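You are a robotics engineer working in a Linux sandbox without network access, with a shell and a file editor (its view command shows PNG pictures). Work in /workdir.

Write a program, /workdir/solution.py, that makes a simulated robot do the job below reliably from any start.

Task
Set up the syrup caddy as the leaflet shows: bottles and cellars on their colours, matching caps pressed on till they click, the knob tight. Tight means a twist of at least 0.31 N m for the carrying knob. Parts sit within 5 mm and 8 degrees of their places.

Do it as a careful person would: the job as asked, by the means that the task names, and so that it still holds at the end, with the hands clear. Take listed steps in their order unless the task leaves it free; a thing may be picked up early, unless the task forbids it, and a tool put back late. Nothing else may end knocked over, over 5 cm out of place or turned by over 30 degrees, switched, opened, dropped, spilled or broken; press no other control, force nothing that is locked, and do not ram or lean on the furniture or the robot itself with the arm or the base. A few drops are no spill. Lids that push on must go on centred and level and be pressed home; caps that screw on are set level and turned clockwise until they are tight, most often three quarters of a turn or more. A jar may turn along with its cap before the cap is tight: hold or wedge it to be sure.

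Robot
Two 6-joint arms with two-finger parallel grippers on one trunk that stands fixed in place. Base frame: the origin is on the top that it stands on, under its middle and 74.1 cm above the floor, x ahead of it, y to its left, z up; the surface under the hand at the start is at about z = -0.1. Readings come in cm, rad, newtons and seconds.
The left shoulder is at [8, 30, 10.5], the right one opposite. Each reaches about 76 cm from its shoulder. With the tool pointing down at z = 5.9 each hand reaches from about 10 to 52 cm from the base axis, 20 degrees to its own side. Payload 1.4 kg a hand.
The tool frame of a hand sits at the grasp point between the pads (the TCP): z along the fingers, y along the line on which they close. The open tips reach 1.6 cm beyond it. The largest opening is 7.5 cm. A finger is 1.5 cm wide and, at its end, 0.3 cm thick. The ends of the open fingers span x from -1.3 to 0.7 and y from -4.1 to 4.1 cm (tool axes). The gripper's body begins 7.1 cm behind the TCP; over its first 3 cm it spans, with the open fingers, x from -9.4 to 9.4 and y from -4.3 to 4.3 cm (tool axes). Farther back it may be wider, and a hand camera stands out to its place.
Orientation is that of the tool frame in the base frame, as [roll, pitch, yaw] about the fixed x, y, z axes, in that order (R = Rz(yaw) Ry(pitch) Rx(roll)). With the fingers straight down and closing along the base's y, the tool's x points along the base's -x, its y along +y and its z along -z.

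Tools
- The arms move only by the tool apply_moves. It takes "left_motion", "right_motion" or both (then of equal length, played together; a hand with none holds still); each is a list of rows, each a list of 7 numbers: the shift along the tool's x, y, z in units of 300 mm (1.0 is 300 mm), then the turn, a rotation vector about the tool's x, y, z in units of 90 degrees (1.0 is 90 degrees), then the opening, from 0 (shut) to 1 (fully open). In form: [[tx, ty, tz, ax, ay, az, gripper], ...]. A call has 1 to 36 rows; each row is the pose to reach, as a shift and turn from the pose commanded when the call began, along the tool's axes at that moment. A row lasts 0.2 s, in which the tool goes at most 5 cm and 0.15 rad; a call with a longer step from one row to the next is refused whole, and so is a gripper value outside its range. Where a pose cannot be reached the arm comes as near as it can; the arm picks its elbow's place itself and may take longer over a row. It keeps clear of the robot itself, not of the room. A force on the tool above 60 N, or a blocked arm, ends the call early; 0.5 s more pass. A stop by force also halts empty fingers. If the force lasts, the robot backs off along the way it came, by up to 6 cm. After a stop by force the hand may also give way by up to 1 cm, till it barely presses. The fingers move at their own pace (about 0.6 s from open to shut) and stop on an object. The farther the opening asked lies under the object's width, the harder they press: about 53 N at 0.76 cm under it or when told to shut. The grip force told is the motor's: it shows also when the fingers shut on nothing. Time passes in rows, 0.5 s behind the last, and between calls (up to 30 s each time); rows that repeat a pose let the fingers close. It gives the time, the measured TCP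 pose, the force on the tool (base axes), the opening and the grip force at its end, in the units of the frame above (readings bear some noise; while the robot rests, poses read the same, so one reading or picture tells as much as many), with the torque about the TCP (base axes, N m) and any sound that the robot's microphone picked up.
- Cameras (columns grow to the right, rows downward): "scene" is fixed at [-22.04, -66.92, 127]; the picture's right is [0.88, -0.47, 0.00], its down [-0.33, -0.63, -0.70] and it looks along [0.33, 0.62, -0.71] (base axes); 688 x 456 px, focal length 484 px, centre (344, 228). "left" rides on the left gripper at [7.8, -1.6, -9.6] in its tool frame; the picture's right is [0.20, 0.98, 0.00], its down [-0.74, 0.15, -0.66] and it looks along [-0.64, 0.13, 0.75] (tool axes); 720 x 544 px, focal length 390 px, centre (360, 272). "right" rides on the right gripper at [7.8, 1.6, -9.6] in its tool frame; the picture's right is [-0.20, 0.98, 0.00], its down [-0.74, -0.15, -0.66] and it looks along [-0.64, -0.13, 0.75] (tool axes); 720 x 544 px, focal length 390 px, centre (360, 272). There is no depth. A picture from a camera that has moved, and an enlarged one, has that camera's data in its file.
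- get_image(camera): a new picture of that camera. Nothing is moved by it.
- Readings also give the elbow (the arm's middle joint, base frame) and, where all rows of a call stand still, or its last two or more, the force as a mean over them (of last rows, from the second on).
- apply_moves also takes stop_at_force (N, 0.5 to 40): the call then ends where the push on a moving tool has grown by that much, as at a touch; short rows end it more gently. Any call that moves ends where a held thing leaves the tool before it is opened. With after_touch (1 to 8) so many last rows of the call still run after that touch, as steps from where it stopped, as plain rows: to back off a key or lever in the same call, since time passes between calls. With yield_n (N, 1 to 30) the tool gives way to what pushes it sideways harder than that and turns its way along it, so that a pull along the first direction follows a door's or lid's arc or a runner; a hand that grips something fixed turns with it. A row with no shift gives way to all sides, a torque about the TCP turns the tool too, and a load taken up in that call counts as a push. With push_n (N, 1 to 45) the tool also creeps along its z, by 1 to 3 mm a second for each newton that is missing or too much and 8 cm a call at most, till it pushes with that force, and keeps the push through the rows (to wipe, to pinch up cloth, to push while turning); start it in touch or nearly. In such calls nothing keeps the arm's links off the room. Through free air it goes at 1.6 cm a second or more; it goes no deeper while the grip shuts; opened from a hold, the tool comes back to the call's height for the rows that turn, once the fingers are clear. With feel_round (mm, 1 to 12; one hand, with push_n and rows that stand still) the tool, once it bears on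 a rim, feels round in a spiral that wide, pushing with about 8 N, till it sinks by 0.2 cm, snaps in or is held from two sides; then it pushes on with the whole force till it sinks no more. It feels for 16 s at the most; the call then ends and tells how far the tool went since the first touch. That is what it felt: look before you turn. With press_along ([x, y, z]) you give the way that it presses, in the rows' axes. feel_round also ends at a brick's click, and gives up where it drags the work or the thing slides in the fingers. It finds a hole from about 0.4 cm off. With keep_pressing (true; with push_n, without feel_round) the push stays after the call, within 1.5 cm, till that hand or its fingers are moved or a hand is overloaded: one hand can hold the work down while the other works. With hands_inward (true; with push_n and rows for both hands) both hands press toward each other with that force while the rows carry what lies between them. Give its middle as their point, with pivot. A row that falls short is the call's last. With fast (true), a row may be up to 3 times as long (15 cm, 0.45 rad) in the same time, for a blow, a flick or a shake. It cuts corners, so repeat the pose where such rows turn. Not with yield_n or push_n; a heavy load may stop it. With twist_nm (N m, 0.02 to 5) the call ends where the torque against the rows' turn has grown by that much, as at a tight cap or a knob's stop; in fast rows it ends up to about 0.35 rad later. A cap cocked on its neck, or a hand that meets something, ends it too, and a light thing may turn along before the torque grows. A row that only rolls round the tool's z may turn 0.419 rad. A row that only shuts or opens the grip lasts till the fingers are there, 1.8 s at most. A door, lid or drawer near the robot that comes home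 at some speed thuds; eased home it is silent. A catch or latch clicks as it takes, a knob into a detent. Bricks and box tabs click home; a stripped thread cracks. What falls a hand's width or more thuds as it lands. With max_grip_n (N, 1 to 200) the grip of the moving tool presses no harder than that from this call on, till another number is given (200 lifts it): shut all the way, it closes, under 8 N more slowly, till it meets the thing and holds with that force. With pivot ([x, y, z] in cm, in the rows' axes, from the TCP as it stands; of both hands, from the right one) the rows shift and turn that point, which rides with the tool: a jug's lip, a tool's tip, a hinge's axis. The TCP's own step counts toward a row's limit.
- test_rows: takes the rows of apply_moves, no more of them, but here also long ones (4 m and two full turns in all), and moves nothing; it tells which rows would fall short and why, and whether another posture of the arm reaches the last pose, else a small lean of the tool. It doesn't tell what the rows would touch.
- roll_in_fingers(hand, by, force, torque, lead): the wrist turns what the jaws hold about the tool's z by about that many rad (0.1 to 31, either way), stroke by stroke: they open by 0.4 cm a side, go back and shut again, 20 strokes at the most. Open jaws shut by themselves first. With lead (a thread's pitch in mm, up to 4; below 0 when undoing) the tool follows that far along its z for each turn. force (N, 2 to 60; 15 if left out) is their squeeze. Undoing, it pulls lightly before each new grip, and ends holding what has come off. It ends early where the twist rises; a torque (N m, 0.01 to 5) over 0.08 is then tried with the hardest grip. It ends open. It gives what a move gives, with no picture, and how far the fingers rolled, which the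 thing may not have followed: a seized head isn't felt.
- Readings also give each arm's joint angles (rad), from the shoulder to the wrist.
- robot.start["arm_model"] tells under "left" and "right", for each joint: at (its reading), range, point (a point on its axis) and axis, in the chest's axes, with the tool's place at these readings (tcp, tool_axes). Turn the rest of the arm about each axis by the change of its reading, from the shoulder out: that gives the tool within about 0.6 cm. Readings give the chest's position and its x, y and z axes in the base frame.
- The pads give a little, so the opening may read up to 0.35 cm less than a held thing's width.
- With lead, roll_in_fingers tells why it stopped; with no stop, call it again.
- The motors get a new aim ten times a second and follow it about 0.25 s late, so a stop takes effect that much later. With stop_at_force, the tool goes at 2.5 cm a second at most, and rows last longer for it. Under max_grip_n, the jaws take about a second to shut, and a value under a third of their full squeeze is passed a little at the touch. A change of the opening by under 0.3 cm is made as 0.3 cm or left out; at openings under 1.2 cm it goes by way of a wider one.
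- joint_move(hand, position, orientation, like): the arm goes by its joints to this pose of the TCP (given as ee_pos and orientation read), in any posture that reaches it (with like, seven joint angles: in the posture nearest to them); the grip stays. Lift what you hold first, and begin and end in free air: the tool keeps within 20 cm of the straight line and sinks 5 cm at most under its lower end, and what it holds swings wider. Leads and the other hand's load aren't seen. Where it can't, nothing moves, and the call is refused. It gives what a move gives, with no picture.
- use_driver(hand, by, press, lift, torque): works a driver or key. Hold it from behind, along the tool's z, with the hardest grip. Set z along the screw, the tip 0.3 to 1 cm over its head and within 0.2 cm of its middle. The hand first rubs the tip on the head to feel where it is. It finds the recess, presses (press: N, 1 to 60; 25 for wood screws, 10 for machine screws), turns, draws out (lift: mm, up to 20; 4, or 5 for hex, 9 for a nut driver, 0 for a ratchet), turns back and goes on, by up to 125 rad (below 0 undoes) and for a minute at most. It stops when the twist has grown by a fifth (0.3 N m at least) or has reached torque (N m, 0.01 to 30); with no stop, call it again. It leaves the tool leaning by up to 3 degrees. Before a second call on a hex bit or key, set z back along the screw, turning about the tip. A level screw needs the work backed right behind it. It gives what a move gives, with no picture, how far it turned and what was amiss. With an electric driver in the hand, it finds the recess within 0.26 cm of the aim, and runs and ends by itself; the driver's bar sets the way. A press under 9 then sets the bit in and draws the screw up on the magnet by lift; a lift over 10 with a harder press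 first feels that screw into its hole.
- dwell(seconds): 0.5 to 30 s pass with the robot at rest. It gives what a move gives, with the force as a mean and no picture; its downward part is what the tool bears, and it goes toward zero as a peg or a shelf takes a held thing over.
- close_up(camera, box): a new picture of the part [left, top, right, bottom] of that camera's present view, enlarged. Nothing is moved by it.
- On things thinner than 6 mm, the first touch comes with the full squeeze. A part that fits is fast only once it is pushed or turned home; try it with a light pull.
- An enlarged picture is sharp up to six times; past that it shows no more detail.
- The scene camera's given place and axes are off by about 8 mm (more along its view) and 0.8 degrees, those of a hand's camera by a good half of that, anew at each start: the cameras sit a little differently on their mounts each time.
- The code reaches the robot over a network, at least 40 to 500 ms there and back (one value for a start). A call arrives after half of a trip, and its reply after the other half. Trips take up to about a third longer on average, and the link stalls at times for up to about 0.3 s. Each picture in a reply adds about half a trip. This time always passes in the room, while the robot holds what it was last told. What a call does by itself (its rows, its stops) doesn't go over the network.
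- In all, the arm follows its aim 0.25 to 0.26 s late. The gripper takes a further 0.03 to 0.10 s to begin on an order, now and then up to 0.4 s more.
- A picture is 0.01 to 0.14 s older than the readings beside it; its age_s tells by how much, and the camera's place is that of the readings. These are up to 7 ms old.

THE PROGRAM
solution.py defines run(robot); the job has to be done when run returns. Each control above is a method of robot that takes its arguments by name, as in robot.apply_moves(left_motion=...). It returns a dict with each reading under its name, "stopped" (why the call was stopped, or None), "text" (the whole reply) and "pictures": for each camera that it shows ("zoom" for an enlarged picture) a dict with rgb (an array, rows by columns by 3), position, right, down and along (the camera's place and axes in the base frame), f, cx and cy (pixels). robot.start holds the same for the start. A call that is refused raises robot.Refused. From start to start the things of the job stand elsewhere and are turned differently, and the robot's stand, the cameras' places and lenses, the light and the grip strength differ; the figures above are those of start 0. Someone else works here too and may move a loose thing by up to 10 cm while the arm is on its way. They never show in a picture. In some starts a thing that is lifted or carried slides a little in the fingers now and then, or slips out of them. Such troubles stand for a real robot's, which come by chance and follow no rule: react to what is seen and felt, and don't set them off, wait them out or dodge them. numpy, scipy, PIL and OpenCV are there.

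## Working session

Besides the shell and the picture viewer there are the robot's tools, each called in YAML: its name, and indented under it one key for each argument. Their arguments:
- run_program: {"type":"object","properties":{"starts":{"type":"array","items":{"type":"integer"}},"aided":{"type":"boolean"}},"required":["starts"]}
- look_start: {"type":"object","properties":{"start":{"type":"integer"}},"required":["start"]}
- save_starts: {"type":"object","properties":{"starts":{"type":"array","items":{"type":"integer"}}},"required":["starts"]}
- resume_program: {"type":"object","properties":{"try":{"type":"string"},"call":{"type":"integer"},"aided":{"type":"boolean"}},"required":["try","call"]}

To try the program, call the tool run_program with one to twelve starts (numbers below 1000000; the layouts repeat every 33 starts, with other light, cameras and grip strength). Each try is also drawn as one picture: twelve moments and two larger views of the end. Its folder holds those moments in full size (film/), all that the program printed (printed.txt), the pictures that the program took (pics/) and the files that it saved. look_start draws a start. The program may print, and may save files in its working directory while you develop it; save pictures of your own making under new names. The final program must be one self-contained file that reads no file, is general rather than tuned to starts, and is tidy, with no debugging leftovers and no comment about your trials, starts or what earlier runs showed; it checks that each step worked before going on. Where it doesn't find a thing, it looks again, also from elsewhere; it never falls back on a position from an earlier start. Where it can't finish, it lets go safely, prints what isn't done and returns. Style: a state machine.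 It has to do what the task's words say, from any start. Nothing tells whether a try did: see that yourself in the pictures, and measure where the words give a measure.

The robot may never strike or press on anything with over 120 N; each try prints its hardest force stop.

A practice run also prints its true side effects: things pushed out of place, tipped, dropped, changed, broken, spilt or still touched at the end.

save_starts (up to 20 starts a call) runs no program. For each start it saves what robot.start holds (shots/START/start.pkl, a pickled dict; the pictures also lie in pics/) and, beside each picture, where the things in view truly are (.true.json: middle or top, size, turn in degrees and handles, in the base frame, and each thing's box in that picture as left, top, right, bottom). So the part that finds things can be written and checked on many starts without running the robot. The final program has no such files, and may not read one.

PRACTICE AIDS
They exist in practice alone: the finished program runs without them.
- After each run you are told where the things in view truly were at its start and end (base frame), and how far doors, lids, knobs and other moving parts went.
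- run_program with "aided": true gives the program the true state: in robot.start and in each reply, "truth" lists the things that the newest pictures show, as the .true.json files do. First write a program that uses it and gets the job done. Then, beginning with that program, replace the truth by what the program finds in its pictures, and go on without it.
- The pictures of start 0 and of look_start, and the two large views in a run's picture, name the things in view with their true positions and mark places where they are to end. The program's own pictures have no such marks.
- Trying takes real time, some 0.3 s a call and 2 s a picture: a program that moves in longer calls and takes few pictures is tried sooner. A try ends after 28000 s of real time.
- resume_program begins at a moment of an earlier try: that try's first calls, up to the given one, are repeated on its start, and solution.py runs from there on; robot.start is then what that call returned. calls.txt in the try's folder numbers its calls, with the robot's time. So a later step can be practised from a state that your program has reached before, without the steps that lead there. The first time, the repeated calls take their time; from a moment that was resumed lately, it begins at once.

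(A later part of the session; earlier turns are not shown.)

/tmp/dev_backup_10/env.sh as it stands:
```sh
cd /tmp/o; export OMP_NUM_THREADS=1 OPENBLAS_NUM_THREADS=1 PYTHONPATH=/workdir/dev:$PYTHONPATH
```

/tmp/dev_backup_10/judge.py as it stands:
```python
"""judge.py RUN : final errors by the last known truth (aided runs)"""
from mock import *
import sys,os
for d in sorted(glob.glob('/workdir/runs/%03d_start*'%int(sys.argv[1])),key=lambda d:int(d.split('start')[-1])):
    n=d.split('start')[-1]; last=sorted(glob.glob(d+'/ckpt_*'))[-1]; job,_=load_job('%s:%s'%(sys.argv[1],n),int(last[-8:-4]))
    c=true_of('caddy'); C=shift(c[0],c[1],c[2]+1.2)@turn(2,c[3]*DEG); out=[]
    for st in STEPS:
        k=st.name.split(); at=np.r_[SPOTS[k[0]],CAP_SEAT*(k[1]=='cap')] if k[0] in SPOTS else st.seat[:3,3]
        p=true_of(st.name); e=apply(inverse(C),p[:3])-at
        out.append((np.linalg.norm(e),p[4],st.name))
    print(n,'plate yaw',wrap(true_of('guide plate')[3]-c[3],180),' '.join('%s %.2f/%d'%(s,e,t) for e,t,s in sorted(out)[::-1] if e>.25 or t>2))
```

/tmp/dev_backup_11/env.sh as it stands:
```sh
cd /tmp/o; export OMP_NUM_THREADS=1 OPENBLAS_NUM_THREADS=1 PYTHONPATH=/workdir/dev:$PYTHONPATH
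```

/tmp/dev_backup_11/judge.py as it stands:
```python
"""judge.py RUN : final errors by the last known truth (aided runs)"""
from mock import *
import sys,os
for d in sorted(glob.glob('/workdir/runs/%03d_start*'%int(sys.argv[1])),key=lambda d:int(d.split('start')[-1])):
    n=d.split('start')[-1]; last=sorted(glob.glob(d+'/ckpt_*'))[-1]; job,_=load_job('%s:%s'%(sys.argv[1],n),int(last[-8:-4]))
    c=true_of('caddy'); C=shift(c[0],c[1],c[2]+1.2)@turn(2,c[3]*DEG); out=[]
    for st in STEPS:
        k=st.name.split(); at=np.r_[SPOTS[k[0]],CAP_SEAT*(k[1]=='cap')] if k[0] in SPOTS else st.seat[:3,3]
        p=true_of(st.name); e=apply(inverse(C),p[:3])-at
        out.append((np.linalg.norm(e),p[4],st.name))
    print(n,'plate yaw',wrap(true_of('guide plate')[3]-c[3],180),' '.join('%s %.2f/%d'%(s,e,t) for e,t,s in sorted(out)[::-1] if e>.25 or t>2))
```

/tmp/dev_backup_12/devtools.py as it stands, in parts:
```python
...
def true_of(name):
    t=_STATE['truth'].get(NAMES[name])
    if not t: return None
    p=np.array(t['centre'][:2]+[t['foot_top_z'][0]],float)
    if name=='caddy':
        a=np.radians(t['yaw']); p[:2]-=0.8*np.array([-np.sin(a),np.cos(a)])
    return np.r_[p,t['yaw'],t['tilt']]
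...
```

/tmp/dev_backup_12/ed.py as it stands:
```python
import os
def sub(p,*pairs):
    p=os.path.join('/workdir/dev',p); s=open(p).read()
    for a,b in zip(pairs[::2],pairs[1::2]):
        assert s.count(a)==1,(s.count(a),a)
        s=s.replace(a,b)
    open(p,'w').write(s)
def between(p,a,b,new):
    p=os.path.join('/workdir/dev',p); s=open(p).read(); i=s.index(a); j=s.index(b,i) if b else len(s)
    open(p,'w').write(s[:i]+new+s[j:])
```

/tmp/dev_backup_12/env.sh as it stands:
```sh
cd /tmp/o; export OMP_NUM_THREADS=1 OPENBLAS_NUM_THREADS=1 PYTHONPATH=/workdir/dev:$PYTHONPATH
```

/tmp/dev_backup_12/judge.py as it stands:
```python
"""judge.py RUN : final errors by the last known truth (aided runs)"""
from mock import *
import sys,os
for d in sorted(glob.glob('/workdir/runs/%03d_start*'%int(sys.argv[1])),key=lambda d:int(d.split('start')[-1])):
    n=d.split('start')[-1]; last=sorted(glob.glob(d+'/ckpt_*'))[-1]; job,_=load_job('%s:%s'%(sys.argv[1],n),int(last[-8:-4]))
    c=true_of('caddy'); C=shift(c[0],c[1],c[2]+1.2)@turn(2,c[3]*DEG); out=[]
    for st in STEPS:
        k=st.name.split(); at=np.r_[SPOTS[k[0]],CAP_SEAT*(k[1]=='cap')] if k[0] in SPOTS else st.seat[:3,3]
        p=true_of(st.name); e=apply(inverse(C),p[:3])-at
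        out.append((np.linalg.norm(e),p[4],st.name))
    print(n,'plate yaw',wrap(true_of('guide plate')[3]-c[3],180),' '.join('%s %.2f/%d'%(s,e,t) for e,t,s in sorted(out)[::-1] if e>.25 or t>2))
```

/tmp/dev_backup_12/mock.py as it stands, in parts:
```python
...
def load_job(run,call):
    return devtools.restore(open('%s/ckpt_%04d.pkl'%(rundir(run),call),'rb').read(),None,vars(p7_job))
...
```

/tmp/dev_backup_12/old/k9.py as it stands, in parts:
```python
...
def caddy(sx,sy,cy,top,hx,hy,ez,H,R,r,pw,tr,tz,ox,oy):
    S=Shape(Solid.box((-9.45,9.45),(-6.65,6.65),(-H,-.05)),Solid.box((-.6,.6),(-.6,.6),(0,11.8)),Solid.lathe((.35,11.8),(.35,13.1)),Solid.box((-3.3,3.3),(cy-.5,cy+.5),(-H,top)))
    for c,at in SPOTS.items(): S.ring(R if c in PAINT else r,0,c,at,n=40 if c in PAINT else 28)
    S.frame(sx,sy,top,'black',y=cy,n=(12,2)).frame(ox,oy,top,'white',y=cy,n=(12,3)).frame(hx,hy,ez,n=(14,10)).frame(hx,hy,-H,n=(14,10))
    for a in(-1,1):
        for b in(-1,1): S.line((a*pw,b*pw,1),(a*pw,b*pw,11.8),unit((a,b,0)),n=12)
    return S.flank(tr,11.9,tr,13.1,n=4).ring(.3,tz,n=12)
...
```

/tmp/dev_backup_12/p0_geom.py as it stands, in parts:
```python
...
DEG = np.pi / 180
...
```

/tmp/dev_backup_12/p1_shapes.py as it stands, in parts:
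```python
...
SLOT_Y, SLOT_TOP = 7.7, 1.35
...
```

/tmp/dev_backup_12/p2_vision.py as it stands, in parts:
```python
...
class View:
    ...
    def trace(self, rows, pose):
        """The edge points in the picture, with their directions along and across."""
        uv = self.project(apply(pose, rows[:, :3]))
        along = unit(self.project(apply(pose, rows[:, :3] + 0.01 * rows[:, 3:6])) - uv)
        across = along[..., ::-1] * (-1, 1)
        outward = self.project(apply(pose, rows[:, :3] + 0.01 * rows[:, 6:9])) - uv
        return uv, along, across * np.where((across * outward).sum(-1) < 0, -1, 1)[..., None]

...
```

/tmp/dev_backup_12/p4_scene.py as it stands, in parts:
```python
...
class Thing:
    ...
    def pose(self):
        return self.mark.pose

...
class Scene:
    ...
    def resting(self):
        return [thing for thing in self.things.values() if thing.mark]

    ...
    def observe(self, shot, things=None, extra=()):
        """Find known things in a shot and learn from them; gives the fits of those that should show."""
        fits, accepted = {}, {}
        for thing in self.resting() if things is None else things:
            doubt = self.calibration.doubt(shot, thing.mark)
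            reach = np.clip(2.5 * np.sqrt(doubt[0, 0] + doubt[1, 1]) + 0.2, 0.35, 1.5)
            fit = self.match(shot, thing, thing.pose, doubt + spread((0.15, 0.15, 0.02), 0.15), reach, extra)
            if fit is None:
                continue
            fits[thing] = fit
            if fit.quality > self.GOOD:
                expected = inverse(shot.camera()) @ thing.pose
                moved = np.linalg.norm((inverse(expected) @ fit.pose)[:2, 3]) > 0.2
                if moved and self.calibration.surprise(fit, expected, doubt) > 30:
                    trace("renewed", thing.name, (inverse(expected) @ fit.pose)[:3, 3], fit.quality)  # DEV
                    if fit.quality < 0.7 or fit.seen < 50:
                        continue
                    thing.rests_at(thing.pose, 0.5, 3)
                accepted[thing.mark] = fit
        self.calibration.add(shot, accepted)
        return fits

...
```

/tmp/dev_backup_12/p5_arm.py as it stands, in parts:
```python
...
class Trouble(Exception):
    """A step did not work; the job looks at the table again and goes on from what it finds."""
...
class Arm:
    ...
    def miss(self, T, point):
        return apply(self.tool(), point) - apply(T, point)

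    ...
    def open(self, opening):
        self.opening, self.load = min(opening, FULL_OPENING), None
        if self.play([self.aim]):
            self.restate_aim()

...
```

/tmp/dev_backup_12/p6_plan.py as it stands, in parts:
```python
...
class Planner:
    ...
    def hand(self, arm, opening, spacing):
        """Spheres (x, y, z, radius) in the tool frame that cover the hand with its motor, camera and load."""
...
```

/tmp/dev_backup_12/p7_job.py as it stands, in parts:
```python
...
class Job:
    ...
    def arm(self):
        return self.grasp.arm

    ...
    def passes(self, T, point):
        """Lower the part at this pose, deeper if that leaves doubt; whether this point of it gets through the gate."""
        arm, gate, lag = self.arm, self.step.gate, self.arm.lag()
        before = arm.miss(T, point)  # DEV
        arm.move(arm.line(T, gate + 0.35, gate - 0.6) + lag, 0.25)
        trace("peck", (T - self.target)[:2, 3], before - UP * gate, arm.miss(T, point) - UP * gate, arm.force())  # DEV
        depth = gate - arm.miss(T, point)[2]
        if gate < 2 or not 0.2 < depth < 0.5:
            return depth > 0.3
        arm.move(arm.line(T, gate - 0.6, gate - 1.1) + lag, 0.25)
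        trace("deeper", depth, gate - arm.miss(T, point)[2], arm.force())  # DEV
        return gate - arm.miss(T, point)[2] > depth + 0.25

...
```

```bash
cd /workdir/dev; . ./env.sh; ls /workdir/runs | grep ^060; ls /workdir/runs/060_start265 2>/dev/null | tail -3; tail -5 /workdir/runs/060_start265/trace.txt; python /workdir/dev/judge.py 60; cd /workdir/runs; grep -h "assembly\|new caddy" 060_start269/trace.txt | cut -c1-160; grep -B14 -A3 TROUBLE 060_start275/trace.txt | cut -c1-200; echo; awk '/===== release knob/{f=1} /===== pick blue bottle/{f=0} f' 060_start282/trace.txt | grep -v "settle\|shot\|hover" | cut -c1-190 | head -75
```

```text
060_start264
060_start267
060_start269
060_start273
060_start274
060_start275
060_start276
060_start278
060_start280
060_start282
060_start283
264 plate yaw 0.0 white cellar 0.28/0 green cap 0.28/0 green bottle 0.28/0
267 plate yaw 1.0 red cap 0.35/0 red bottle 0.35/0 blue cap 0.32/0 blue bottle 0.32/0
269 plate yaw -1.0 green cap 0.32/0 green bottle 0.32/0 red cap 0.26/0 red bottle 0.26/0
273 plate yaw 0.0 
274 plate yaw 0.0 green cap 0.32/0 green bottle 0.32/0 sign 0.22/4
275 plate yaw 0.0 yellow cap 0.26/0 yellow bottle 0.26/0
276 plate yaw -2.0 white cellar 0.32/0 green cap 0.28/0 green bottle 0.28/0
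278 plate yaw 0.0 
280 plate yaw 0.0 red cap 0.25/0 red bottle 0.25/0
282 plate yaw 0.0 red cap 0.29/0 red bottle 0.29/0 green cap 0.27/0 green bottle 0.27/0
283 plate yaw -1.0 green cap 0.34/0 green bottle 0.34/0 red cap 0.26/0 red bottle 0.26/0
[8|16|1] new caddy mark [15.21  4.64  2.05]
[435|899|67] assembly [15.65  5.94] -173.88 [  15.82    5.6    -0.8  -174.      0.  ]
[470|962|70]    settle [ 0.02  0.1  -0.36] [-0.15  0.32  1.41 -0.81 -0.06 -0.17]
[471|964|70]    settle [ 0.02  0.11 -0.37] [-0.16  0.36  0.5  -0.02 -0.   -0.24]
[472|966|70]    settle [-0.24  0.13  0.1 ] [ 0.06 -0.22  1.6  -1.46  0.16 -0.22]
[474|970|70] peck [ 0.01 -0.11] [-0.19  0.13  0.47] [-0.22  0.07  0.45] [ 0.9 -0.8  9.2]
[474|970|70]    settle [-0.3  -0.15  0.1 ] [ 0.11  1.14  2.2  -2.93  0.02 -0.24]
[475|971|70]    settle [-0.33 -0.2   0.06] [ 0.16  1.42  1.92 -2.85 -0.71 -0.31]
[476|973|70]    settle [-0.28 -0.17  0.06] [ 0.18  1.61  1.78 -2.88 -1.3  -0.22]
[478|976|71] peck [0.08 0.11] [-0.18 -0.13  0.41] [-0.23 -0.2   0.39] [-1.2 -0.2 13.1]
[478|976|71]    settle [ 0.01 -0.07  0.04] [ 0.27  2.27  3.13 -4.39 -1.77  0.16]
[479|978|71]    settle [ 0.04 -0.07  0.03] [ 0.13  2.52  2.8  -3.96 -1.95  0.01]
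[480|980|71]    settle [ 0.08 -0.07 -0.  ] [-0.    2.55  2.72 -3.66 -2.16 -0.24]
[482|983|71] peck [-0.16 -0.03] [ 0.05 -0.12  0.35] [ 0.33 -0.41  0.22] [ 0.4  1.3 14.9]
[482|983|71]    settle [ 0.02 -0.34 -0.13] [ 0.14  3.47  3.17 -3.24 -1.85 -0.16]
[483|985|71]    settle [ 0.43  0.11 -2.65] [ 0.19  0.55  1.39 -0.26 -0.67  0.1 ]
[483|985|71] TROUBLE insert something is in the left hand's way [  32.7    1.5    0.8 -143.    10. ]
[483|985|71] ===== recover green bottle
[484|988|71] ===== survey green bottle
[484|988|71] memory 323.79

[422|755|62] ===== release knob
[428|766|63] renewed caddy [ 0.33  0.03 -0.08] 0.93
[428|766|63] renewed black cellar [ 0.82 -0.03  0.05] 0.75
[431|774|63] renewed guide plate [ 0.34 -0.12 -0.01] 0.69
[431|774|69] find caddy [(0.6, [20.4, -22.7]), (0.22, [20.7, -22.1]), (0.17, [20.6, -23.9]), (0.0, [28.6, -13.5]), (0.0, [32.5, -12.6]), (0.03, [30.9, -9.6]), (0.0, [24.7, -23.0]), (0.06, [3
[431|774|69] assembly [ 20.35 -22.66] -122.74 [  20.33  -22.76   -0.2  -123.      0.  ]
[431|774|70] ===== check knob
[432|774|70] follow (594, 0.59, array([ 0.02,  0.  , -0.05, -0.1 , -0.12, -0.02])) (594, 0.61, array([ 0.02,  0.  , -0.08, -0.1 , -0.26,  0.01]))
[432|774|70] check (41, 0.8292682926829268, 5) [-0.06  0.03  0.05] 0.84 [  20.3  -22.7   12.9 -126.     0. ] [  20.33  -22.76   -0.2  -123.      0.  ]
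[432|774|70] review [('guide plate', 158, 0.28)] 570 0.64
[432|774|70] ===== next_step knob
[432|774|70] ===== pick green bottle
[432|774|71] grasp right rank 0 score -0.98 tilt 28 take -0.09 set -0.57 slide 0.0 False
[434|785|72] review [] 0 0
[438|792|72] gripped 4.36 4.60 31.10 [-0.09  0.07  0.16]
[439|794|72] ===== line_up green bottle
[441|798|72] in hand (92, 0.8, array([-0.15,  0.01, -0.09,  1.18,  0.82,  0.  ])) (92, 0.8, array([-0.15,  0.01, -0.09,  1.2 ,  0.85,  0.01])) [ 21.1 -29.6   5.2 -55.    2. ]
[441|798|72] follow (304, 0.29, array([ 0.02,  0.03,  0.08, -0.01, -0.01, -0.11])) (300, 0.67, array([ 0.02, -0.18,  0.09, -0.18, -0.06,  0.08]))
[441|798|73] review [('guide plate', 91, 0.4), ('knob', 37, 0.59)] 289 0.65
[444|802|73] in hand (92, 0.82, array([ 0.08,  0.01, -0.07,  0.25, -1.17, -0.02])) (92, 0.83, array([ 0.08,  0.01, -0.08,  0.24, -1.27,  0.  ])) [ 20.5 -29.3   4.9 -55.    1. ]
[444|802|73] follow (326, 0.59, array([ 0.03, -0.08,  0.06, -0.  , -0.  , -0.11])) (324, 0.56, array([ 0.03, -0.08,  0.06,  0.07,  0.01, -0.23]))
[444|802|73] review [('guide plate', 96, 0.41), ('knob', 48, 0.5), ('white cellar', 41, 0.46)] 293 0.60
[444|802|73] ===== insert green bottle
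[448|809|73] peck [0. 0.] [0.01 0.16 0.59] [0.04 0.21 0.46] [-0.7 -3.5 18.3]
[452|814|73] peck [-0.06  0.05] [0.1  0.16 0.4 ] [-0.11  0.19  0.2 ] [-1.4 -4.6 27.4]
[456|820|73] peck [ 0.01 -0.11] [0.05 0.27 0.35] [-0.11  0.29  0.17] [-2.  -1.3 31.8]
[460|826|73] peck [0.08 0.11] [-0.18  0.03  0.2 ] [-0.18  0.12  0.16] [-1.8 -2.  32.5]
[464|833|73] peck [-0.16 -0.03] [0.05 0.2  0.21] [0.03 0.12 0.14] [ 0.  -1.8 34.2]
[468|839|73] peck [ 0.15 -0.1 ] [-0.19  0.36  0.18] [-0.19  0.32  0.15] [-2.3 -0.4 32.8]
[470|842|73] peck [-0.05  0.19] [-0.02 -0.    0.16] [ 0.   -0.02  0.11] [-0.9 -2.6 36.5]
[474|849|73] peck [-0.1  -0.19] [0.08 0.4  0.15] [0.07 0.37 0.1 ] [-2.4 -0.4 31.8]
[474|849|73] TROUBLE insert the green bottle does not go in [ 20.7 -29.1   4.  -57.    1. ]
[474|849|73] ===== recover green bottle
[475|850|73] ===== survey green bottle
[475|850|73] memory 328.69
[475|850|73] ===== line_up green bottle
[477|852|73] in hand (92, 0.76, array([ 0.  , -0.  , -0.05, -0.37,  0.1 ,  0.01])) (92, 0.79, array([-0.08, -0.01,  0.04, -0.59,  1.76,  0.03])) [ 20.5 -29.6   4.7 -56.    2. ]
[477|852|74] follow (295, 0.52, array([-0.1 , -0.13,  0.06,  0.13,  0.  ,  0.16])) (284, 0.52, array([ 0.18, -0.2 ,  0.03,  0.26, -0.24, -6.43]))
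[477|852|74] review [('guide plate', 95, 0.42), ('white cellar', 39, 0.58)] 243 0.56
[479|854|74] in hand (92, 0.75, array([ 0.  ,  0.  , -0.  , -0.02, -0.01, -0.  ])) (92, 0.72, array([-0.06, -0.01,  0.07, -0.32,  1.21, -0.02])) [ 20.6 -29.3   5.  -56.    1. ]
[479|854|74] follow (325, 0.57, array([-0.01,  0.02,  0.03,  0.03, -0.01,  0.01])) (325, 0.57, array([-0.01,  0.02,  0.04,  0.06,  0.  , -0.01]))
[479|854|74] review [('guide plate', 97, 0.37), ('knob', 40, 0.57), ('white cellar', 43, 0.58)] 289 0.61
[479|854|74] ===== insert green bottle
[483|861|74] peck [0. 0.] [0.08 0.05 0.61] [0.13 0.06 0.52] [-0.3 -4.2 17.1]
[487|867|74] peck [-0.06  0.05] [0.16 0.13 0.41] [-0.02  0.17  0.22] [-0.8 -5.6 27.3]
[491|873|74] peck [ 0.01 -0.11] [-0.02  0.35  0.26] [-0.03  0.31  0.19] [-0.8 -3.  31. ]
[495|879|74] peck [0.08 0.11] [-0.1   0.13  0.19] [-0.07  0.09  0.15] [-1.1 -2.2 34. ]
[499|885|74] peck [-0.16 -0.03] [0.14 0.22 0.16] [0.11 0.22 0.14] [ 0.2 -1.4 32.4]
[503|891|74] peck [ 0.15 -0.1 ] [-0.08  0.34  0.18] [-0.07  0.27  0.13] [-1.2  0.2 34. ]
[507|897|75] peck [-0.05  0.19] [0.08 0.01 0.16] [ 0.09 -0.    0.12] [-1.1 -2.5 34.3]
[511|903|75] peck [-0.1  -0.19] [0.2  0.45 0.17] [0.18 0.35 0.12] [ 0.   0.4 31.7]
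[515|910|75] peck [0.21 0.08] [-0.08  0.17  0.16] [-0.11  0.19  0.1 ] [-0.9 -2.4 32.6]
[519|916|75] peck [-0.22  0.09] [0.32 0.07 0.14] [0.27 0.01 0.1 ] [-0.4 -1.1 29.9]
[523|922|75] peck [ 0.11 -0.23] [0.12 0.39 0.26] [-0.04  0.43  0.09] [ 0.8 -1.5 32.1]
[527|928|75] peck [0.08 0.25] [ 0.03 -0.02  0.13] [ 0.04 -0.05  0.08] [-0.8 -4.2 31.4]
[531|934|75] peck [-0.24 -0.14] [0.34 0.32 0.13] [0.33 0.31 0.07] [ 0.   0.9 29.9]
[535|941|75] peck [ 0.28 -0.06] [0.   0.26 0.23] [-0.15  0.25  0.08] [ 0.3 -0.2 29. ]
[535|941|75] TROUBLE insert the green bottle does not go in [ 20.9 -29.1   4.  -57.    0. ]
[535|941|75] ===== recover green bottle
[536|942|75] ===== survey green bottle
[536|942|75] memory 328.69
[546|974|82] find caddy [(0.89, [20.3, -22.6])]
[546|974|82] assembly [ 20.33 -22.64] -122.82 [  20.32  -22.68   -0.2  -122.      0.  ]
[546|974|83] ===== line_up green bottle
[549|988|84] in hand (92, 0.76, array([-0.05, -0.01, -0.05, -0.57,  0.71,  0.02])) (92, 0.72, array([-0.11, -0.01,  0.02, -0.61,  2.11,  0.06])) [ 19.9 -29.8   5.  -63.    2. ]
[549|988|84] follow (281, 0.94, array([-0.01, -0.05,  0.06,  0.  ,  0.09, -0.05])) (281, 0.96, array([-0.01, -0.05,  0.06, -0.  ,  0.17, -0.07]))
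[549|988|84] review [] 257 0.87
[552|992|84] in hand (92, 0.79, array([ 0.04,  0.  , -0.04,  0.17, -0.54,  0.01])) (92, 0.74, array([-0.06, -0.01,  0.07, -0.21,  1.34,  0.01])) [ 19.7 -29.6   4.9 -63.    1. ]
[552|992|84] follow (300, 0.96, array([-0.03, -0.03,  0.04,  0.08,  0.05,  0.04])) (300, 0.96, array([-0.04, -0.03,  0.04,  0.07,  0.1 ,  0.05]))
[552|992|85] review [] 253 0.89
[552|992|85] ===== insert green bottle
[555|997|85] peck [0. 0.] [0.01 0.04 0.38] [-0.01  0.01 -0.69] [1.1 0.  0.2]
[555|997|85] to spot [-0.01 -0.02]
[556|998|85] down 0.00 [-0.05  0.05  0.09] [ 0.5 -0.5  2.5]
[556|998|85] ===== release green bottletail: cannot open '/workdir/runs/060_start265/trace.txt' for reading: No such file or directory
```

```bash
cd /workdir/runs; awk '/===== release knob/{f=1} /TROUBLE/{f=0} f' 060_start275/trace.txt | grep -v "shot\|hover" | cut -c1-190 | head -36; grep -n "def settle" -A22 ../dev/p5_arm.py; for d in 05[39]_* 060_*; do awk '/===== release knob/{f=1} /===== check knob/{f=0} f' $d/trace.txt | grep -c renewed | tr '\n' ' '; done
```

```text
[442|899|62] ===== release knob
[450|917|67] find caddy [(0.88, [29.3, 7.5])]
[450|917|67] assembly [29.33  7.52] -89.11 [ 29.2    7.59  -0.3  -89.     0.  ]
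[450|917|68] ===== check knob
[451|917|68] follow (518, 0.94, array([ 0.01, -0.  , -0.02,  0.02,  0.  , -0.1 ])) (517, 0.95, array([ 0.  , -0.  , -0.03,  0.02, -0.  , -0.13]))
[451|917|68] check (92, 0.9565217391304348, 16) [0.01 0.03 0.02] 0.50 [ 29.2   7.6  12.8 111.    0. ] [ 29.2    7.59  -0.3  -89.     0.  ]
[451|917|68] review [] 506 0.81
[451|917|68] ===== next_step knob
[451|917|68] ===== pick green bottle
[451|917|69] grasp left rank 0 score -0.21 tilt 12 take -0.00 set -0.17 slide 0.0 False
[454|932|69] review [] 0 0
[455|935|69]    settle [-0.05 -0.11  0.43] [ 0.3   0.69  0.16 -0.42  0.29 -0.08]
[456|936|69]    settle [ 0.24 -0.11 -0.11] [ 0.19  0.35  0.29 -0.01 -0.24 -0.09]
[458|940|69] gripped 4.39 4.60 28.80 [-0.18  0.03 -0.2 ]
[459|942|69] ===== line_up green bottle
[461|946|70] in hand (90, 0.88, array([-0.  , -0.03, -0.05,  0.12, -0.04, -0.  ])) (90, 0.84, array([ 0.  , -0.03, -0.06,  0.13, -0.08,  0.01])) [  32.3    1.7    4.6 -142.     1. ]
[461|946|70] follow (204, 0.81, array([ 0.02, -0.04, -0.  ,  0.  , -0.05, -0.12])) (204, 0.81, array([ 0.03, -0.04, -0.  , -0.  , -0.06, -0.16]))
[461|946|70] review [] 155 0.88
[461|946|70]    settle [-0.02 -0.05 -0.11] [ 0.06 -0.29  0.11 -0.08  0.    0.16]
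[462|946|70] in hand (89, 0.87, array([-0.  ,  0.  ,  0.  ,  0.02, -0.01,  0.03])) (90, 0.88, array([-0.01, -0.  ,  0.  ,  0.03, -0.02, -0.  ])) [  32.3    1.7    4.6 -142.     1. ]
[462|946|70] follow (202, 0.88, array([ 0.02, -0.03, -0.  , -0.02, -0.04, -0.1 ])) (202, 0.88, array([ 0.02, -0.04, -0.  , -0.02, -0.05, -0.13]))
[462|946|70] review [] 155 0.88
[462|946|70] ===== insert green bottle
[462|946|70]    settle [-0.01 -0.06  1.04] [ 0.06 -0.29  0.11 -0.08  0.    0.16]
[463|950|70]    settle [ 0.09 -0.06  0.19] [ 0.02 -0.53  0.9  -0.59 -0.06 -0.27]
[464|952|70]    settle [ 0.03  0.08 -0.21] [-0.03 -0.78  0.8  -0.5  -0.   -0.2 ]
[466|955|70] peck [0. 0.] [ 0.05 -0.06  0.35] [0.06 0.01 0.02] [ 0.7 -1.   4.4]
[466|955|70]    settle [ 0.12 -0.04 -0.33] [ 0.07  0.09  1.18 -0.84  0.19 -0.36]
[467|957|70]    settle [ 0.06 -0.06 -0.38] [-0.03 -0.18  0.73 -0.15 -0.03 -0.4 ]
[468|959|70]    settle [-0.13  0.11  0.15] [-0.13 -0.14  1.03 -0.76 -0.29 -0.43]
[470|962|70] peck [-0.06  0.05] [0.1  0.04 0.3 ] [ 0.09 -0.07 -0.01] [ 2.  -0.9  6. ]
[470|962|70]    settle [ 0.02  0.1  -0.36] [-0.15  0.32  1.41 -0.81 -0.06 -0.17]
[471|964|70]    settle [ 0.02  0.11 -0.37] [-0.16  0.36  0.5  -0.02 -0.   -0.24]
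[472|966|70]    settle [-0.24  0.13  0.1 ] [ 0.06 -0.22  1.6  -1.46  0.16 -0.22]
[474|970|70] peck [ 0.01 -0.11] [-0.19  0.13  0.47] [-0.22  0.07  0.45] [ 0.9 -0.8  9.2]
[474|970|70]    settle [-0.3  -0.15  0.1 ] [ 0.11  1.14  2.2  -2.93  0.02 -0.24]
120:    def settle(self, T, point, tolerance, tries=5):
121-        """Come down to T, always the same way, till the point on the tool is where it should be on the level."""
122-        path, lag = self.line(T, 0.7, 0), np.zeros(6)
123-        for k in range(tries):
124-            miss = self.miss(T, point)
125-            trace("   settle", miss, self.lag() / DEG)  # DEV
126-            if np.hypot(*miss[:2]) < tolerance and abs(miss[2]) < 0.2:
127-                break
128-            if k and np.linalg.norm(miss) > 1.2:
129-                raise Trouble("something is in the %s hand's way" % self.hand)
130-            lag += (np.clip(self.lag(), -0.1, 0.1) - lag) / max(k, 1)
131-            self.move(np.vstack([path[0] + self.SIDESTEP, path[-1]]) + lag, (0.7, 0.3))
132-
133-    def open(self, opening):
134-        self.opening, self.load = min(opening, FULL_OPENING), None
135-        if self.play([self.aim]):
136-            self.restate_aim()
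137-
138-    def grip(self, width, force):
139-        self.opening = max(width - 1.0, 0.0)
140-        self.play([self.aim] * 3, max_grip_n=force)
0 0 0 0 0 0 0 0 0 0 0 0 11 0 0 0 0 0 0 0 0 0 0 0 0 0 0 0 0 0 0 0 0 3 0 
```

```bash
cd /workdir/runs; cat > /tmp/o/pk.py <<'EOF'
import re,glob,collections
stat=collections.defaultdict(list)
for f in sorted(glob.glob('05[039]_*/trace.txt')+glob.glob('06*_*/trace.txt')):
    cur=None
    for l in open(f):
        if '===== insert' in l: cur=[l.split('insert ')[1].strip(),[]]
        elif cur and ' peck ' in l:
            v=[list(map(float,x.split())) for x in re.findall(r'\[([^\]|]*)\]',l)]; cur[1].append((v[2][2],v[3][2]))
        elif cur and '=====' in l:
            ok='recover' not in l; stat[cur[0].split()[-1]].append(len(cur[1]) if ok else 99)
            if any(z>.2 or F>15 for z,F in cur[1]): print(f[:12],cur[0],ok,' '.join('%.2f/%d'%p for p in cur[1][:8]))
            cur=None
for k,v in stat.items(): print(k,sorted(collections.Counter(v).items()))
EOF
python /tmp/o/pk.py
```

```text
059_start249 blue bottle True 0.05/7 0.32/1 -0.56/0
060_start275 green bottle False 0.02/4 -0.01/6 0.45/9 0.39/13 0.22/14
060_start282 green bottle False 0.46/18 0.20/27 0.17/31 0.16/32 0.14/34 0.15/32 0.11/36 0.10/31
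060_start282 green bottle False 0.52/17 0.22/27 0.19/31 0.15/34 0.14/32 0.13/34 0.12/34 0.12/31
spacer [(1, 93), (99, 2)]
plate [(1, 47)]
cellar [(1, 91), (2, 2)]
knob [(1, 46)]
bottle [(1, 163), (2, 11), (3, 7), (4, 1), (9, 1), (14, 1), (99, 5)]
cap [(1, 179), (2, 4), (99, 2)]
sign [(1, 18), (2, 7), (3, 11), (4, 1), (5, 2), (6, 3), (7, 1), (8, 1), (9, 1), (11, 1), (99, 8)]
```

```bash
cd /workdir/dev; . ./env.sh; cat > /tmp/o/e3.py <<'EOF'
from ed import *
sub('p4_scene.py',
'''        for thing in self.resting() if things is None else things:
            doubt =''',
'''        known = [thing for thing in self.resting() if not (self.adrift and thing.placed)]
        for thing in known if things is None else things:
            doubt =''')
sub('p7_job.py',
'''        if gate < 2 or not 0.2 < depth < 0.5:
''',
'''        if depth < -0.4:
            raise Trouble("the %s comes down on something" % self.step.name)
        if gate < 2 or not 0.2 < depth < 0.5:
''')
EOF
python /tmp/o/e3.py; cat > /tmp/o/sg.py <<'EOF'
import re
from mock import *
for f in sorted(glob.glob('/workdir/runs/05[39]_*/trace.txt')+glob.glob('/workdir/runs/06*_*/trace.txt')):
    cur=None; run=f.split('/')[3].replace('_start',':')
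    for l in open(f):
        if '===== insert sign' in l: cur=[int(l[1:l.index('|')]),[]]
        elif cur and ' peck ' in l:
            cur[1].append([np.array(list(map(float,x.split()))) for x in re.findall(r'\[([^\]|]*)\]',l)])
        elif cur and '=====' in l:
            job,_=load_job(run,cur[0]); n=job.scene.caddy.pose[:2,1]; P=cur[1]; pos=[(p[0]-P[0][0]+p[2][:2])@n for p in P]
            c=true_of('caddy'); tn=np.array([-np.sin(c[3]*DEG),np.cos(c[3]*DEG)]); foot=job.arm.load_pose[:3,3]
            err=(true_of('sign')[:2]-c[:2])@tn-SLOT_Y-job.arm.miss(job.target,foot)[:2]@n
            print(run,job.arm.hand[0],'tooly.n %+.1f signy.n %+.0f'%(job.target[:2,1]@n,(job.target@job.arm.load_pose)[:2,1]@n),'err %+.2f'%err,'ok' if 'recover' not in l else 'NO',' '.join('%+.2f'%p for p in pos[:9])); cur=None
EOF
python /tmp/o/sg.py; grep -n "SLOT" /workdir/dev/p1_shapes.py
```

```text
053:201 r tooly.n +1.0 signy.n +1 err -0.13 ok -0.01
053:202 r tooly.n -1.0 signy.n +1 err +0.02 ok -0.02 -0.18 +0.27 -0.20 +0.12
053:204 r tooly.n +1.0 signy.n -1 err +0.03 ok +0.02 +0.16 -0.15
053:205 r tooly.n -1.0 signy.n +1 err -0.11 ok -0.01 -0.18 +0.26
053:207 r tooly.n -1.0 signy.n -1 err -0.12 NO +0.01 -0.14 -0.09 +0.21 -0.23 +0.26 -0.06 -0.19
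053:207 r tooly.n -1.0 signy.n -1 err -0.06 ok -0.03 -0.04 -0.04 +0.18 -0.28 +0.26
053:210 r tooly.n -1.0 signy.n -1 err -0.03 ok -0.06
053:212 r tooly.n +1.0 signy.n +1 err -0.16 ok +0.05
053:217 r tooly.n -1.0 signy.n -1 err -0.02 NO -0.04
053:217 r tooly.n -1.0 signy.n -1 err +0.01 ok +0.02
053:236 r tooly.n -1.0 signy.n +1 err -0.08 ok -0.09 -0.16 +0.14
053:242 r tooly.n -1.0 signy.n +1 err +0.01 ok -0.19 -0.07
053:247 r tooly.n +1.0 signy.n +1 err -0.12 ok +0.04
059:232 l tooly.n +1.0 signy.n -1 err -0.13 ok +0.00
059:233 r tooly.n +1.0 signy.n +1 err -0.20 ok +0.03
059:235 r tooly.n -1.0 signy.n +1 err -0.07 ok +0.10
059:237 r tooly.n +1.0 signy.n -1 err -0.19 ok +0.20
059:238 r tooly.n -1.0 signy.n +1 err -0.04 ok +0.01 -0.02 +0.02
059:239 r tooly.n +1.0 signy.n +1 err -0.12 ok +0.04
059:240 r tooly.n -1.0 signy.n -1 err -0.08 ok -0.00 -0.07 -0.05 +0.11
059:243 r tooly.n -1.0 signy.n -1 err -0.13 ok -0.04 -0.20 +0.12
059:244 r tooly.n -1.0 signy.n -1 err -0.06 NO -0.07 -0.14 +0.03 +0.01 -0.18 +0.09 -0.20 -0.06
059:244 r tooly.n -1.0 signy.n -1 err -0.11 ok -0.06 -0.06
059:246 r tooly.n -1.0 signy.n -1 err +0.01 ok -0.00 -0.16
059:248 r tooly.n -1.0 signy.n -1 err -0.02 ok +0.05 -0.08
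059:249 r tooly.n -1.0 signy.n +1 err -0.06 ok -0.12 +0.00 +0.04
060:264 r tooly.n +1.0 signy.n -1 err +0.07 ok +0.06 +0.09 -0.13
060:267 r tooly.n +1.0 signy.n +1 err +0.01 ok -0.02
060:269 r tooly.n -1.0 signy.n +1 err -0.06 ok -0.10 -0.08 +0.10 -0.11 +0.13 +0.03
060:273 r tooly.n -1.0 signy.n -1 err -0.02 ok +0.08
060:274 r tooly.n -1.0 signy.n -1 err +0.01 ok +0.05
060:275 r tooly.n -1.0 signy.n +1 err -0.08 ok +0.11 +0.03
060:276 r tooly.n -1.0 signy.n -1 err -0.13 ok -0.06 -0.09 +0.07
060:278 r tooly.n +1.0 signy.n +1 err -0.07 ok -0.02 +0.17 +0.01
060:280 r tooly.n +1.0 signy.n +1 err -0.14 ok +0.10 +0.10 -0.15 +0.19 +0.01
060:282 r tooly.n -1.0 signy.n +1 err -0.07 ok -0.05
060:283 r tooly.n -1.0 signy.n -1 err -0.13 ok -0.10 -0.05 -0.01
15:SLOT_Y, SLOT_TOP = 7.7, 1.35
199:                  Solid.box((-3.4, 3.4), (SLOT_Y - 0.54, SLOT_Y + 0.54), (-BASE_HEIGHT, SLOT_TOP)),
207:    shape.frame(3.12, 0.28, SLOT_TOP, "black", SLOT_Y, (16, 4)).frame(3.39, 0.535, SLOT_TOP, None, SLOT_Y, (16, 5))
```

```bash
cd /workdir/dev; python build.py dev "stop=blue bottle" resume 60:282 422
```

```text
try 060_start282 call 422
2582 lines
```

resume_program:
  try: "060_start282"
  call: 422
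  aided: true

```text
start 282: the program ran to its end; ended at 820 s after 32 calls; force stops 0; side effects: none; picture: runs/061_start282/film.png
truly, at the start (base frame, cm): syrup caddy base middle [23.0, -23.2, 7.1], turned -113.0 degrees; maple syrup bottle middle [44.7, -10.9, 5.0], turned -103.0 degrees; cherry syrup bottle middle [47.9, 2.7, 5.0], turned -103.0 degrees; blueberry syrup bottle middle [46.3, -4.1, 5.0], turned -103.0 degrees; apple syrup bottle middle [40.9, 0.7, 5.0], turned -103.0 degrees; small salt cellar middle [29.5, 6.2, 3.9], turned 31.0 degrees; small pepper cellar middle [28.7, -3.3, 3.9], turned -136.0 degrees; guide plate middle [32.8, -50.7, 2.7], turned -104.0 degrees; short spacer middle [23.3, -42.6, 1.5], turned 11.0 degrees; long spacer middle [18.0, -56.3, 3.3], turned -151.0 degrees; hotcake sign middle [14.9, -50.9, 4.0], turned -104.0 degrees; yellow pour cap middle [36.2, 5.4, 1.9], turned -103.0 degrees; red pour cap middle [33.0, -8.2, 1.9], turned -103.0 degrees; blue pour cap middle [34.6, -1.4, 1.9], turned -103.0 degrees; green pour cap middle [39.5, -6.6, 1.9], turned -103.0 degrees; carrying knob middle [17.2, -40.8, 2.2], turned 138.0 degrees
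truly, at the end (base frame, cm): syrup caddy base middle [21.0, -23.2, 7.1], turned -123.0 degrees; maple syrup bottle middle [44.7, -10.9, 5.0], turned -103.0 degrees; cherry syrup bottle middle [47.9, 2.7, 5.0], turned -103.0 degrees; blueberry syrup bottle middle [46.3, -4.1, 5.0], turned -103.0 degrees; apple syrup bottle middle [19.7, -29.4, 5.8], turned -62.0 degrees; small salt cellar middle [17.0, -20.7, 4.7], turned -32.0 degrees; small pepper cellar middle [23.5, -24.9, 4.7], turned 95.0 degrees; guide plate middle [20.3, -22.7, 5.2], turned -123.0 degrees; long spacer middle [20.1, -22.7, 9.9], turned -80.0 degrees; hotcake sign middle [14.9, -50.9, 4.0], turned -104.0 degrees; yellow pour cap middle [36.2, 5.4, 1.9], turned -103.0 degrees; red pour cap middle [33.0, -8.2, 1.9], turned -103.0 degrees; blue pour cap middle [34.6, -1.4, 1.9], turned -103.0 degrees; green pour cap middle [39.5, -6.6, 1.9], turned -103.0 degrees; carrying knob middle [20.3, -22.7, 14.9], turned -126.0 degrees; brown drying tray middle [26.2, -49.1, 0.6], turned -104.0 degrees
```

```bash
cd /workdir/runs; grep -v "settle\|shot\|hover" 061_start282/trace.txt | cut -c1-170
```

```text
[422|755|1] ===== release knob
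[431|774|9] find caddy [(0.7, [20.4, -22.6]), (0.17, [20.1, -23.7]), (0.25, [20.8, -21.9]), (0.0, [24.3, -23.0]), (0.17, [24.0, -12.9]), (0.1, [30.9, -12.3]), (0.3, [24.9
[431|774|9] assembly [ 20.38 -22.57] -122.99 [  20.33  -22.76   -0.2  -123.      0.  ]
[431|774|10] ===== check knob
[432|774|10] follow (573, 0.89, array([-0.  , -0.07, -0.06, -0.08, -0.  ,  0.07])) (572, 0.89, array([-0.01, -0.08, -0.07, -0.13, -0.03,  0.12]))
[432|774|11] check False [-0.   -0.02  0.06] 0.27 [  20.3  -22.7   12.9 -126.     0. ] [  20.33  -22.76   -0.2  -123.      0.  ]
[432|774|11] review [] 518 0.83
[434|786|11] follow (276, 0.82, array([ 0.  ,  0.05, -0.  ,  0.09,  0.06, -0.03])) (276, 0.83, array([ 0.02,  0.06, -0.03,  0.08,  0.06, -0.01]))
[434|786|12] check (101, 0.7029702970297029, 20) [-0.01 -0.02  0.06] 0.30 [  20.3  -22.7   12.9 -126.     0. ] [  20.33  -22.76   -0.2  -123.      0.  ]
[434|786|12] review [] 262 0.80
[434|786|12] ===== next_step knob
[434|786|12] ===== pick green bottle
[434|786|13] grasp right rank 0 score -0.90 tilt 28 take -0.09 set -0.49 slide 0.0 False
[436|792|14] review [] 0 0
[440|799|14] gripped 4.36 4.60 30.50 [-0.03 -0.14 -0.02]
[441|801|14] ===== line_up green bottle
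[443|806|14] in hand (92, 0.81, array([-0.11,  0.02, -0.03, -0.07,  0.04,  0.  ])) (92, 0.82, array([-0.14,  0.01,  0.01, -0.31,  0.7 ,  0.  ])) [ 19.9 -29.6   5.1 -61.  
[443|806|15] follow (295, 0.97, array([ 0.03, -0.11,  0.03, -0.02,  0.03, -0.03])) (291, 0.98, array([ 0.04, -0.12,  0.03, -0.04,  0.03, -0.01]))
[443|806|15] review [('knob', 39, 0.56)] 298 0.82
[446|809|15] in hand (92, 0.71, array([ 0.03, -0.  , -0.02,  0.09, -0.29,  0.02])) (92, 0.74, array([ 0.07,  0.  , -0.06,  0.13, -0.89, -0.01])) [ 19.6 -29.6   4.9 -61.  
[446|809|15] follow (293, 0.99, array([-0.02, -0.02,  0.05,  0.12,  0.07, -0.  ])) (293, 1.0, array([-0.02, -0.01,  0.06,  0.13,  0.12, -0.01]))
[446|809|15] review [] 250 0.87
[446|809|15] ===== insert green bottle
[450|816|15] peck [0. 0.] [ 0.06 -0.14  0.43] [ 0.05 -0.   -0.68] [0.8 1.3 0.7]
[450|816|15] to spot [ 0.02 -0.03]
[451|818|15] down 0.00 [0.12 0.23 0.09] [ 0.8 -1.1  2.6]
[451|818|16] ===== release green bottle
[453|820|16] ===== check green bottle
[454|820|16] follow (504, 0.75, array([ 0.01, -0.14,  0.02,  0.09, -0.2 ,  0.25])) (502, 0.77, array([ 0.03, -0.15,  0.  ,  0.06, -0.5 ,  0.5 ]))
[454|820|16] check (104, 0.8653846153846154, 10) [-0.19  0.01 -0.  ] 0.45 [ 19.7 -29.4   1.  -62.    0. ] [  20.33  -22.76   -0.2  -123.      0.  ]
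[454|820|16] review [('knob', 62, 0.5), ('white cellar', 51, 0.59)] 477 0.81
[454|820|16] ===== next_step green bottle
[454|820|16] ===== pick blue bottle
```

```bash
cd /workdir/dev; python build.py final; awk 'length>120' ../solution.py | head; wc -l ../solution.py; grep -n -i -E "DEV|truth|debug|open\(|pickle|imwrite|\.save\(" ../solution.py | head -30; python -c "import ast;ast.parse(open('/workdir/solution.py').read())"
```

```text
2439 lines
2438 ../solution.py
1418:    def open(self, opening):
2263:        self.arm.open(self.grasp.width + SLACK)
2344:            arm.open(self.grasp.width + SLACK)
2346:            arm.open(2.2)
2358:        arm.open(self.grasp.width + SLACK)
```

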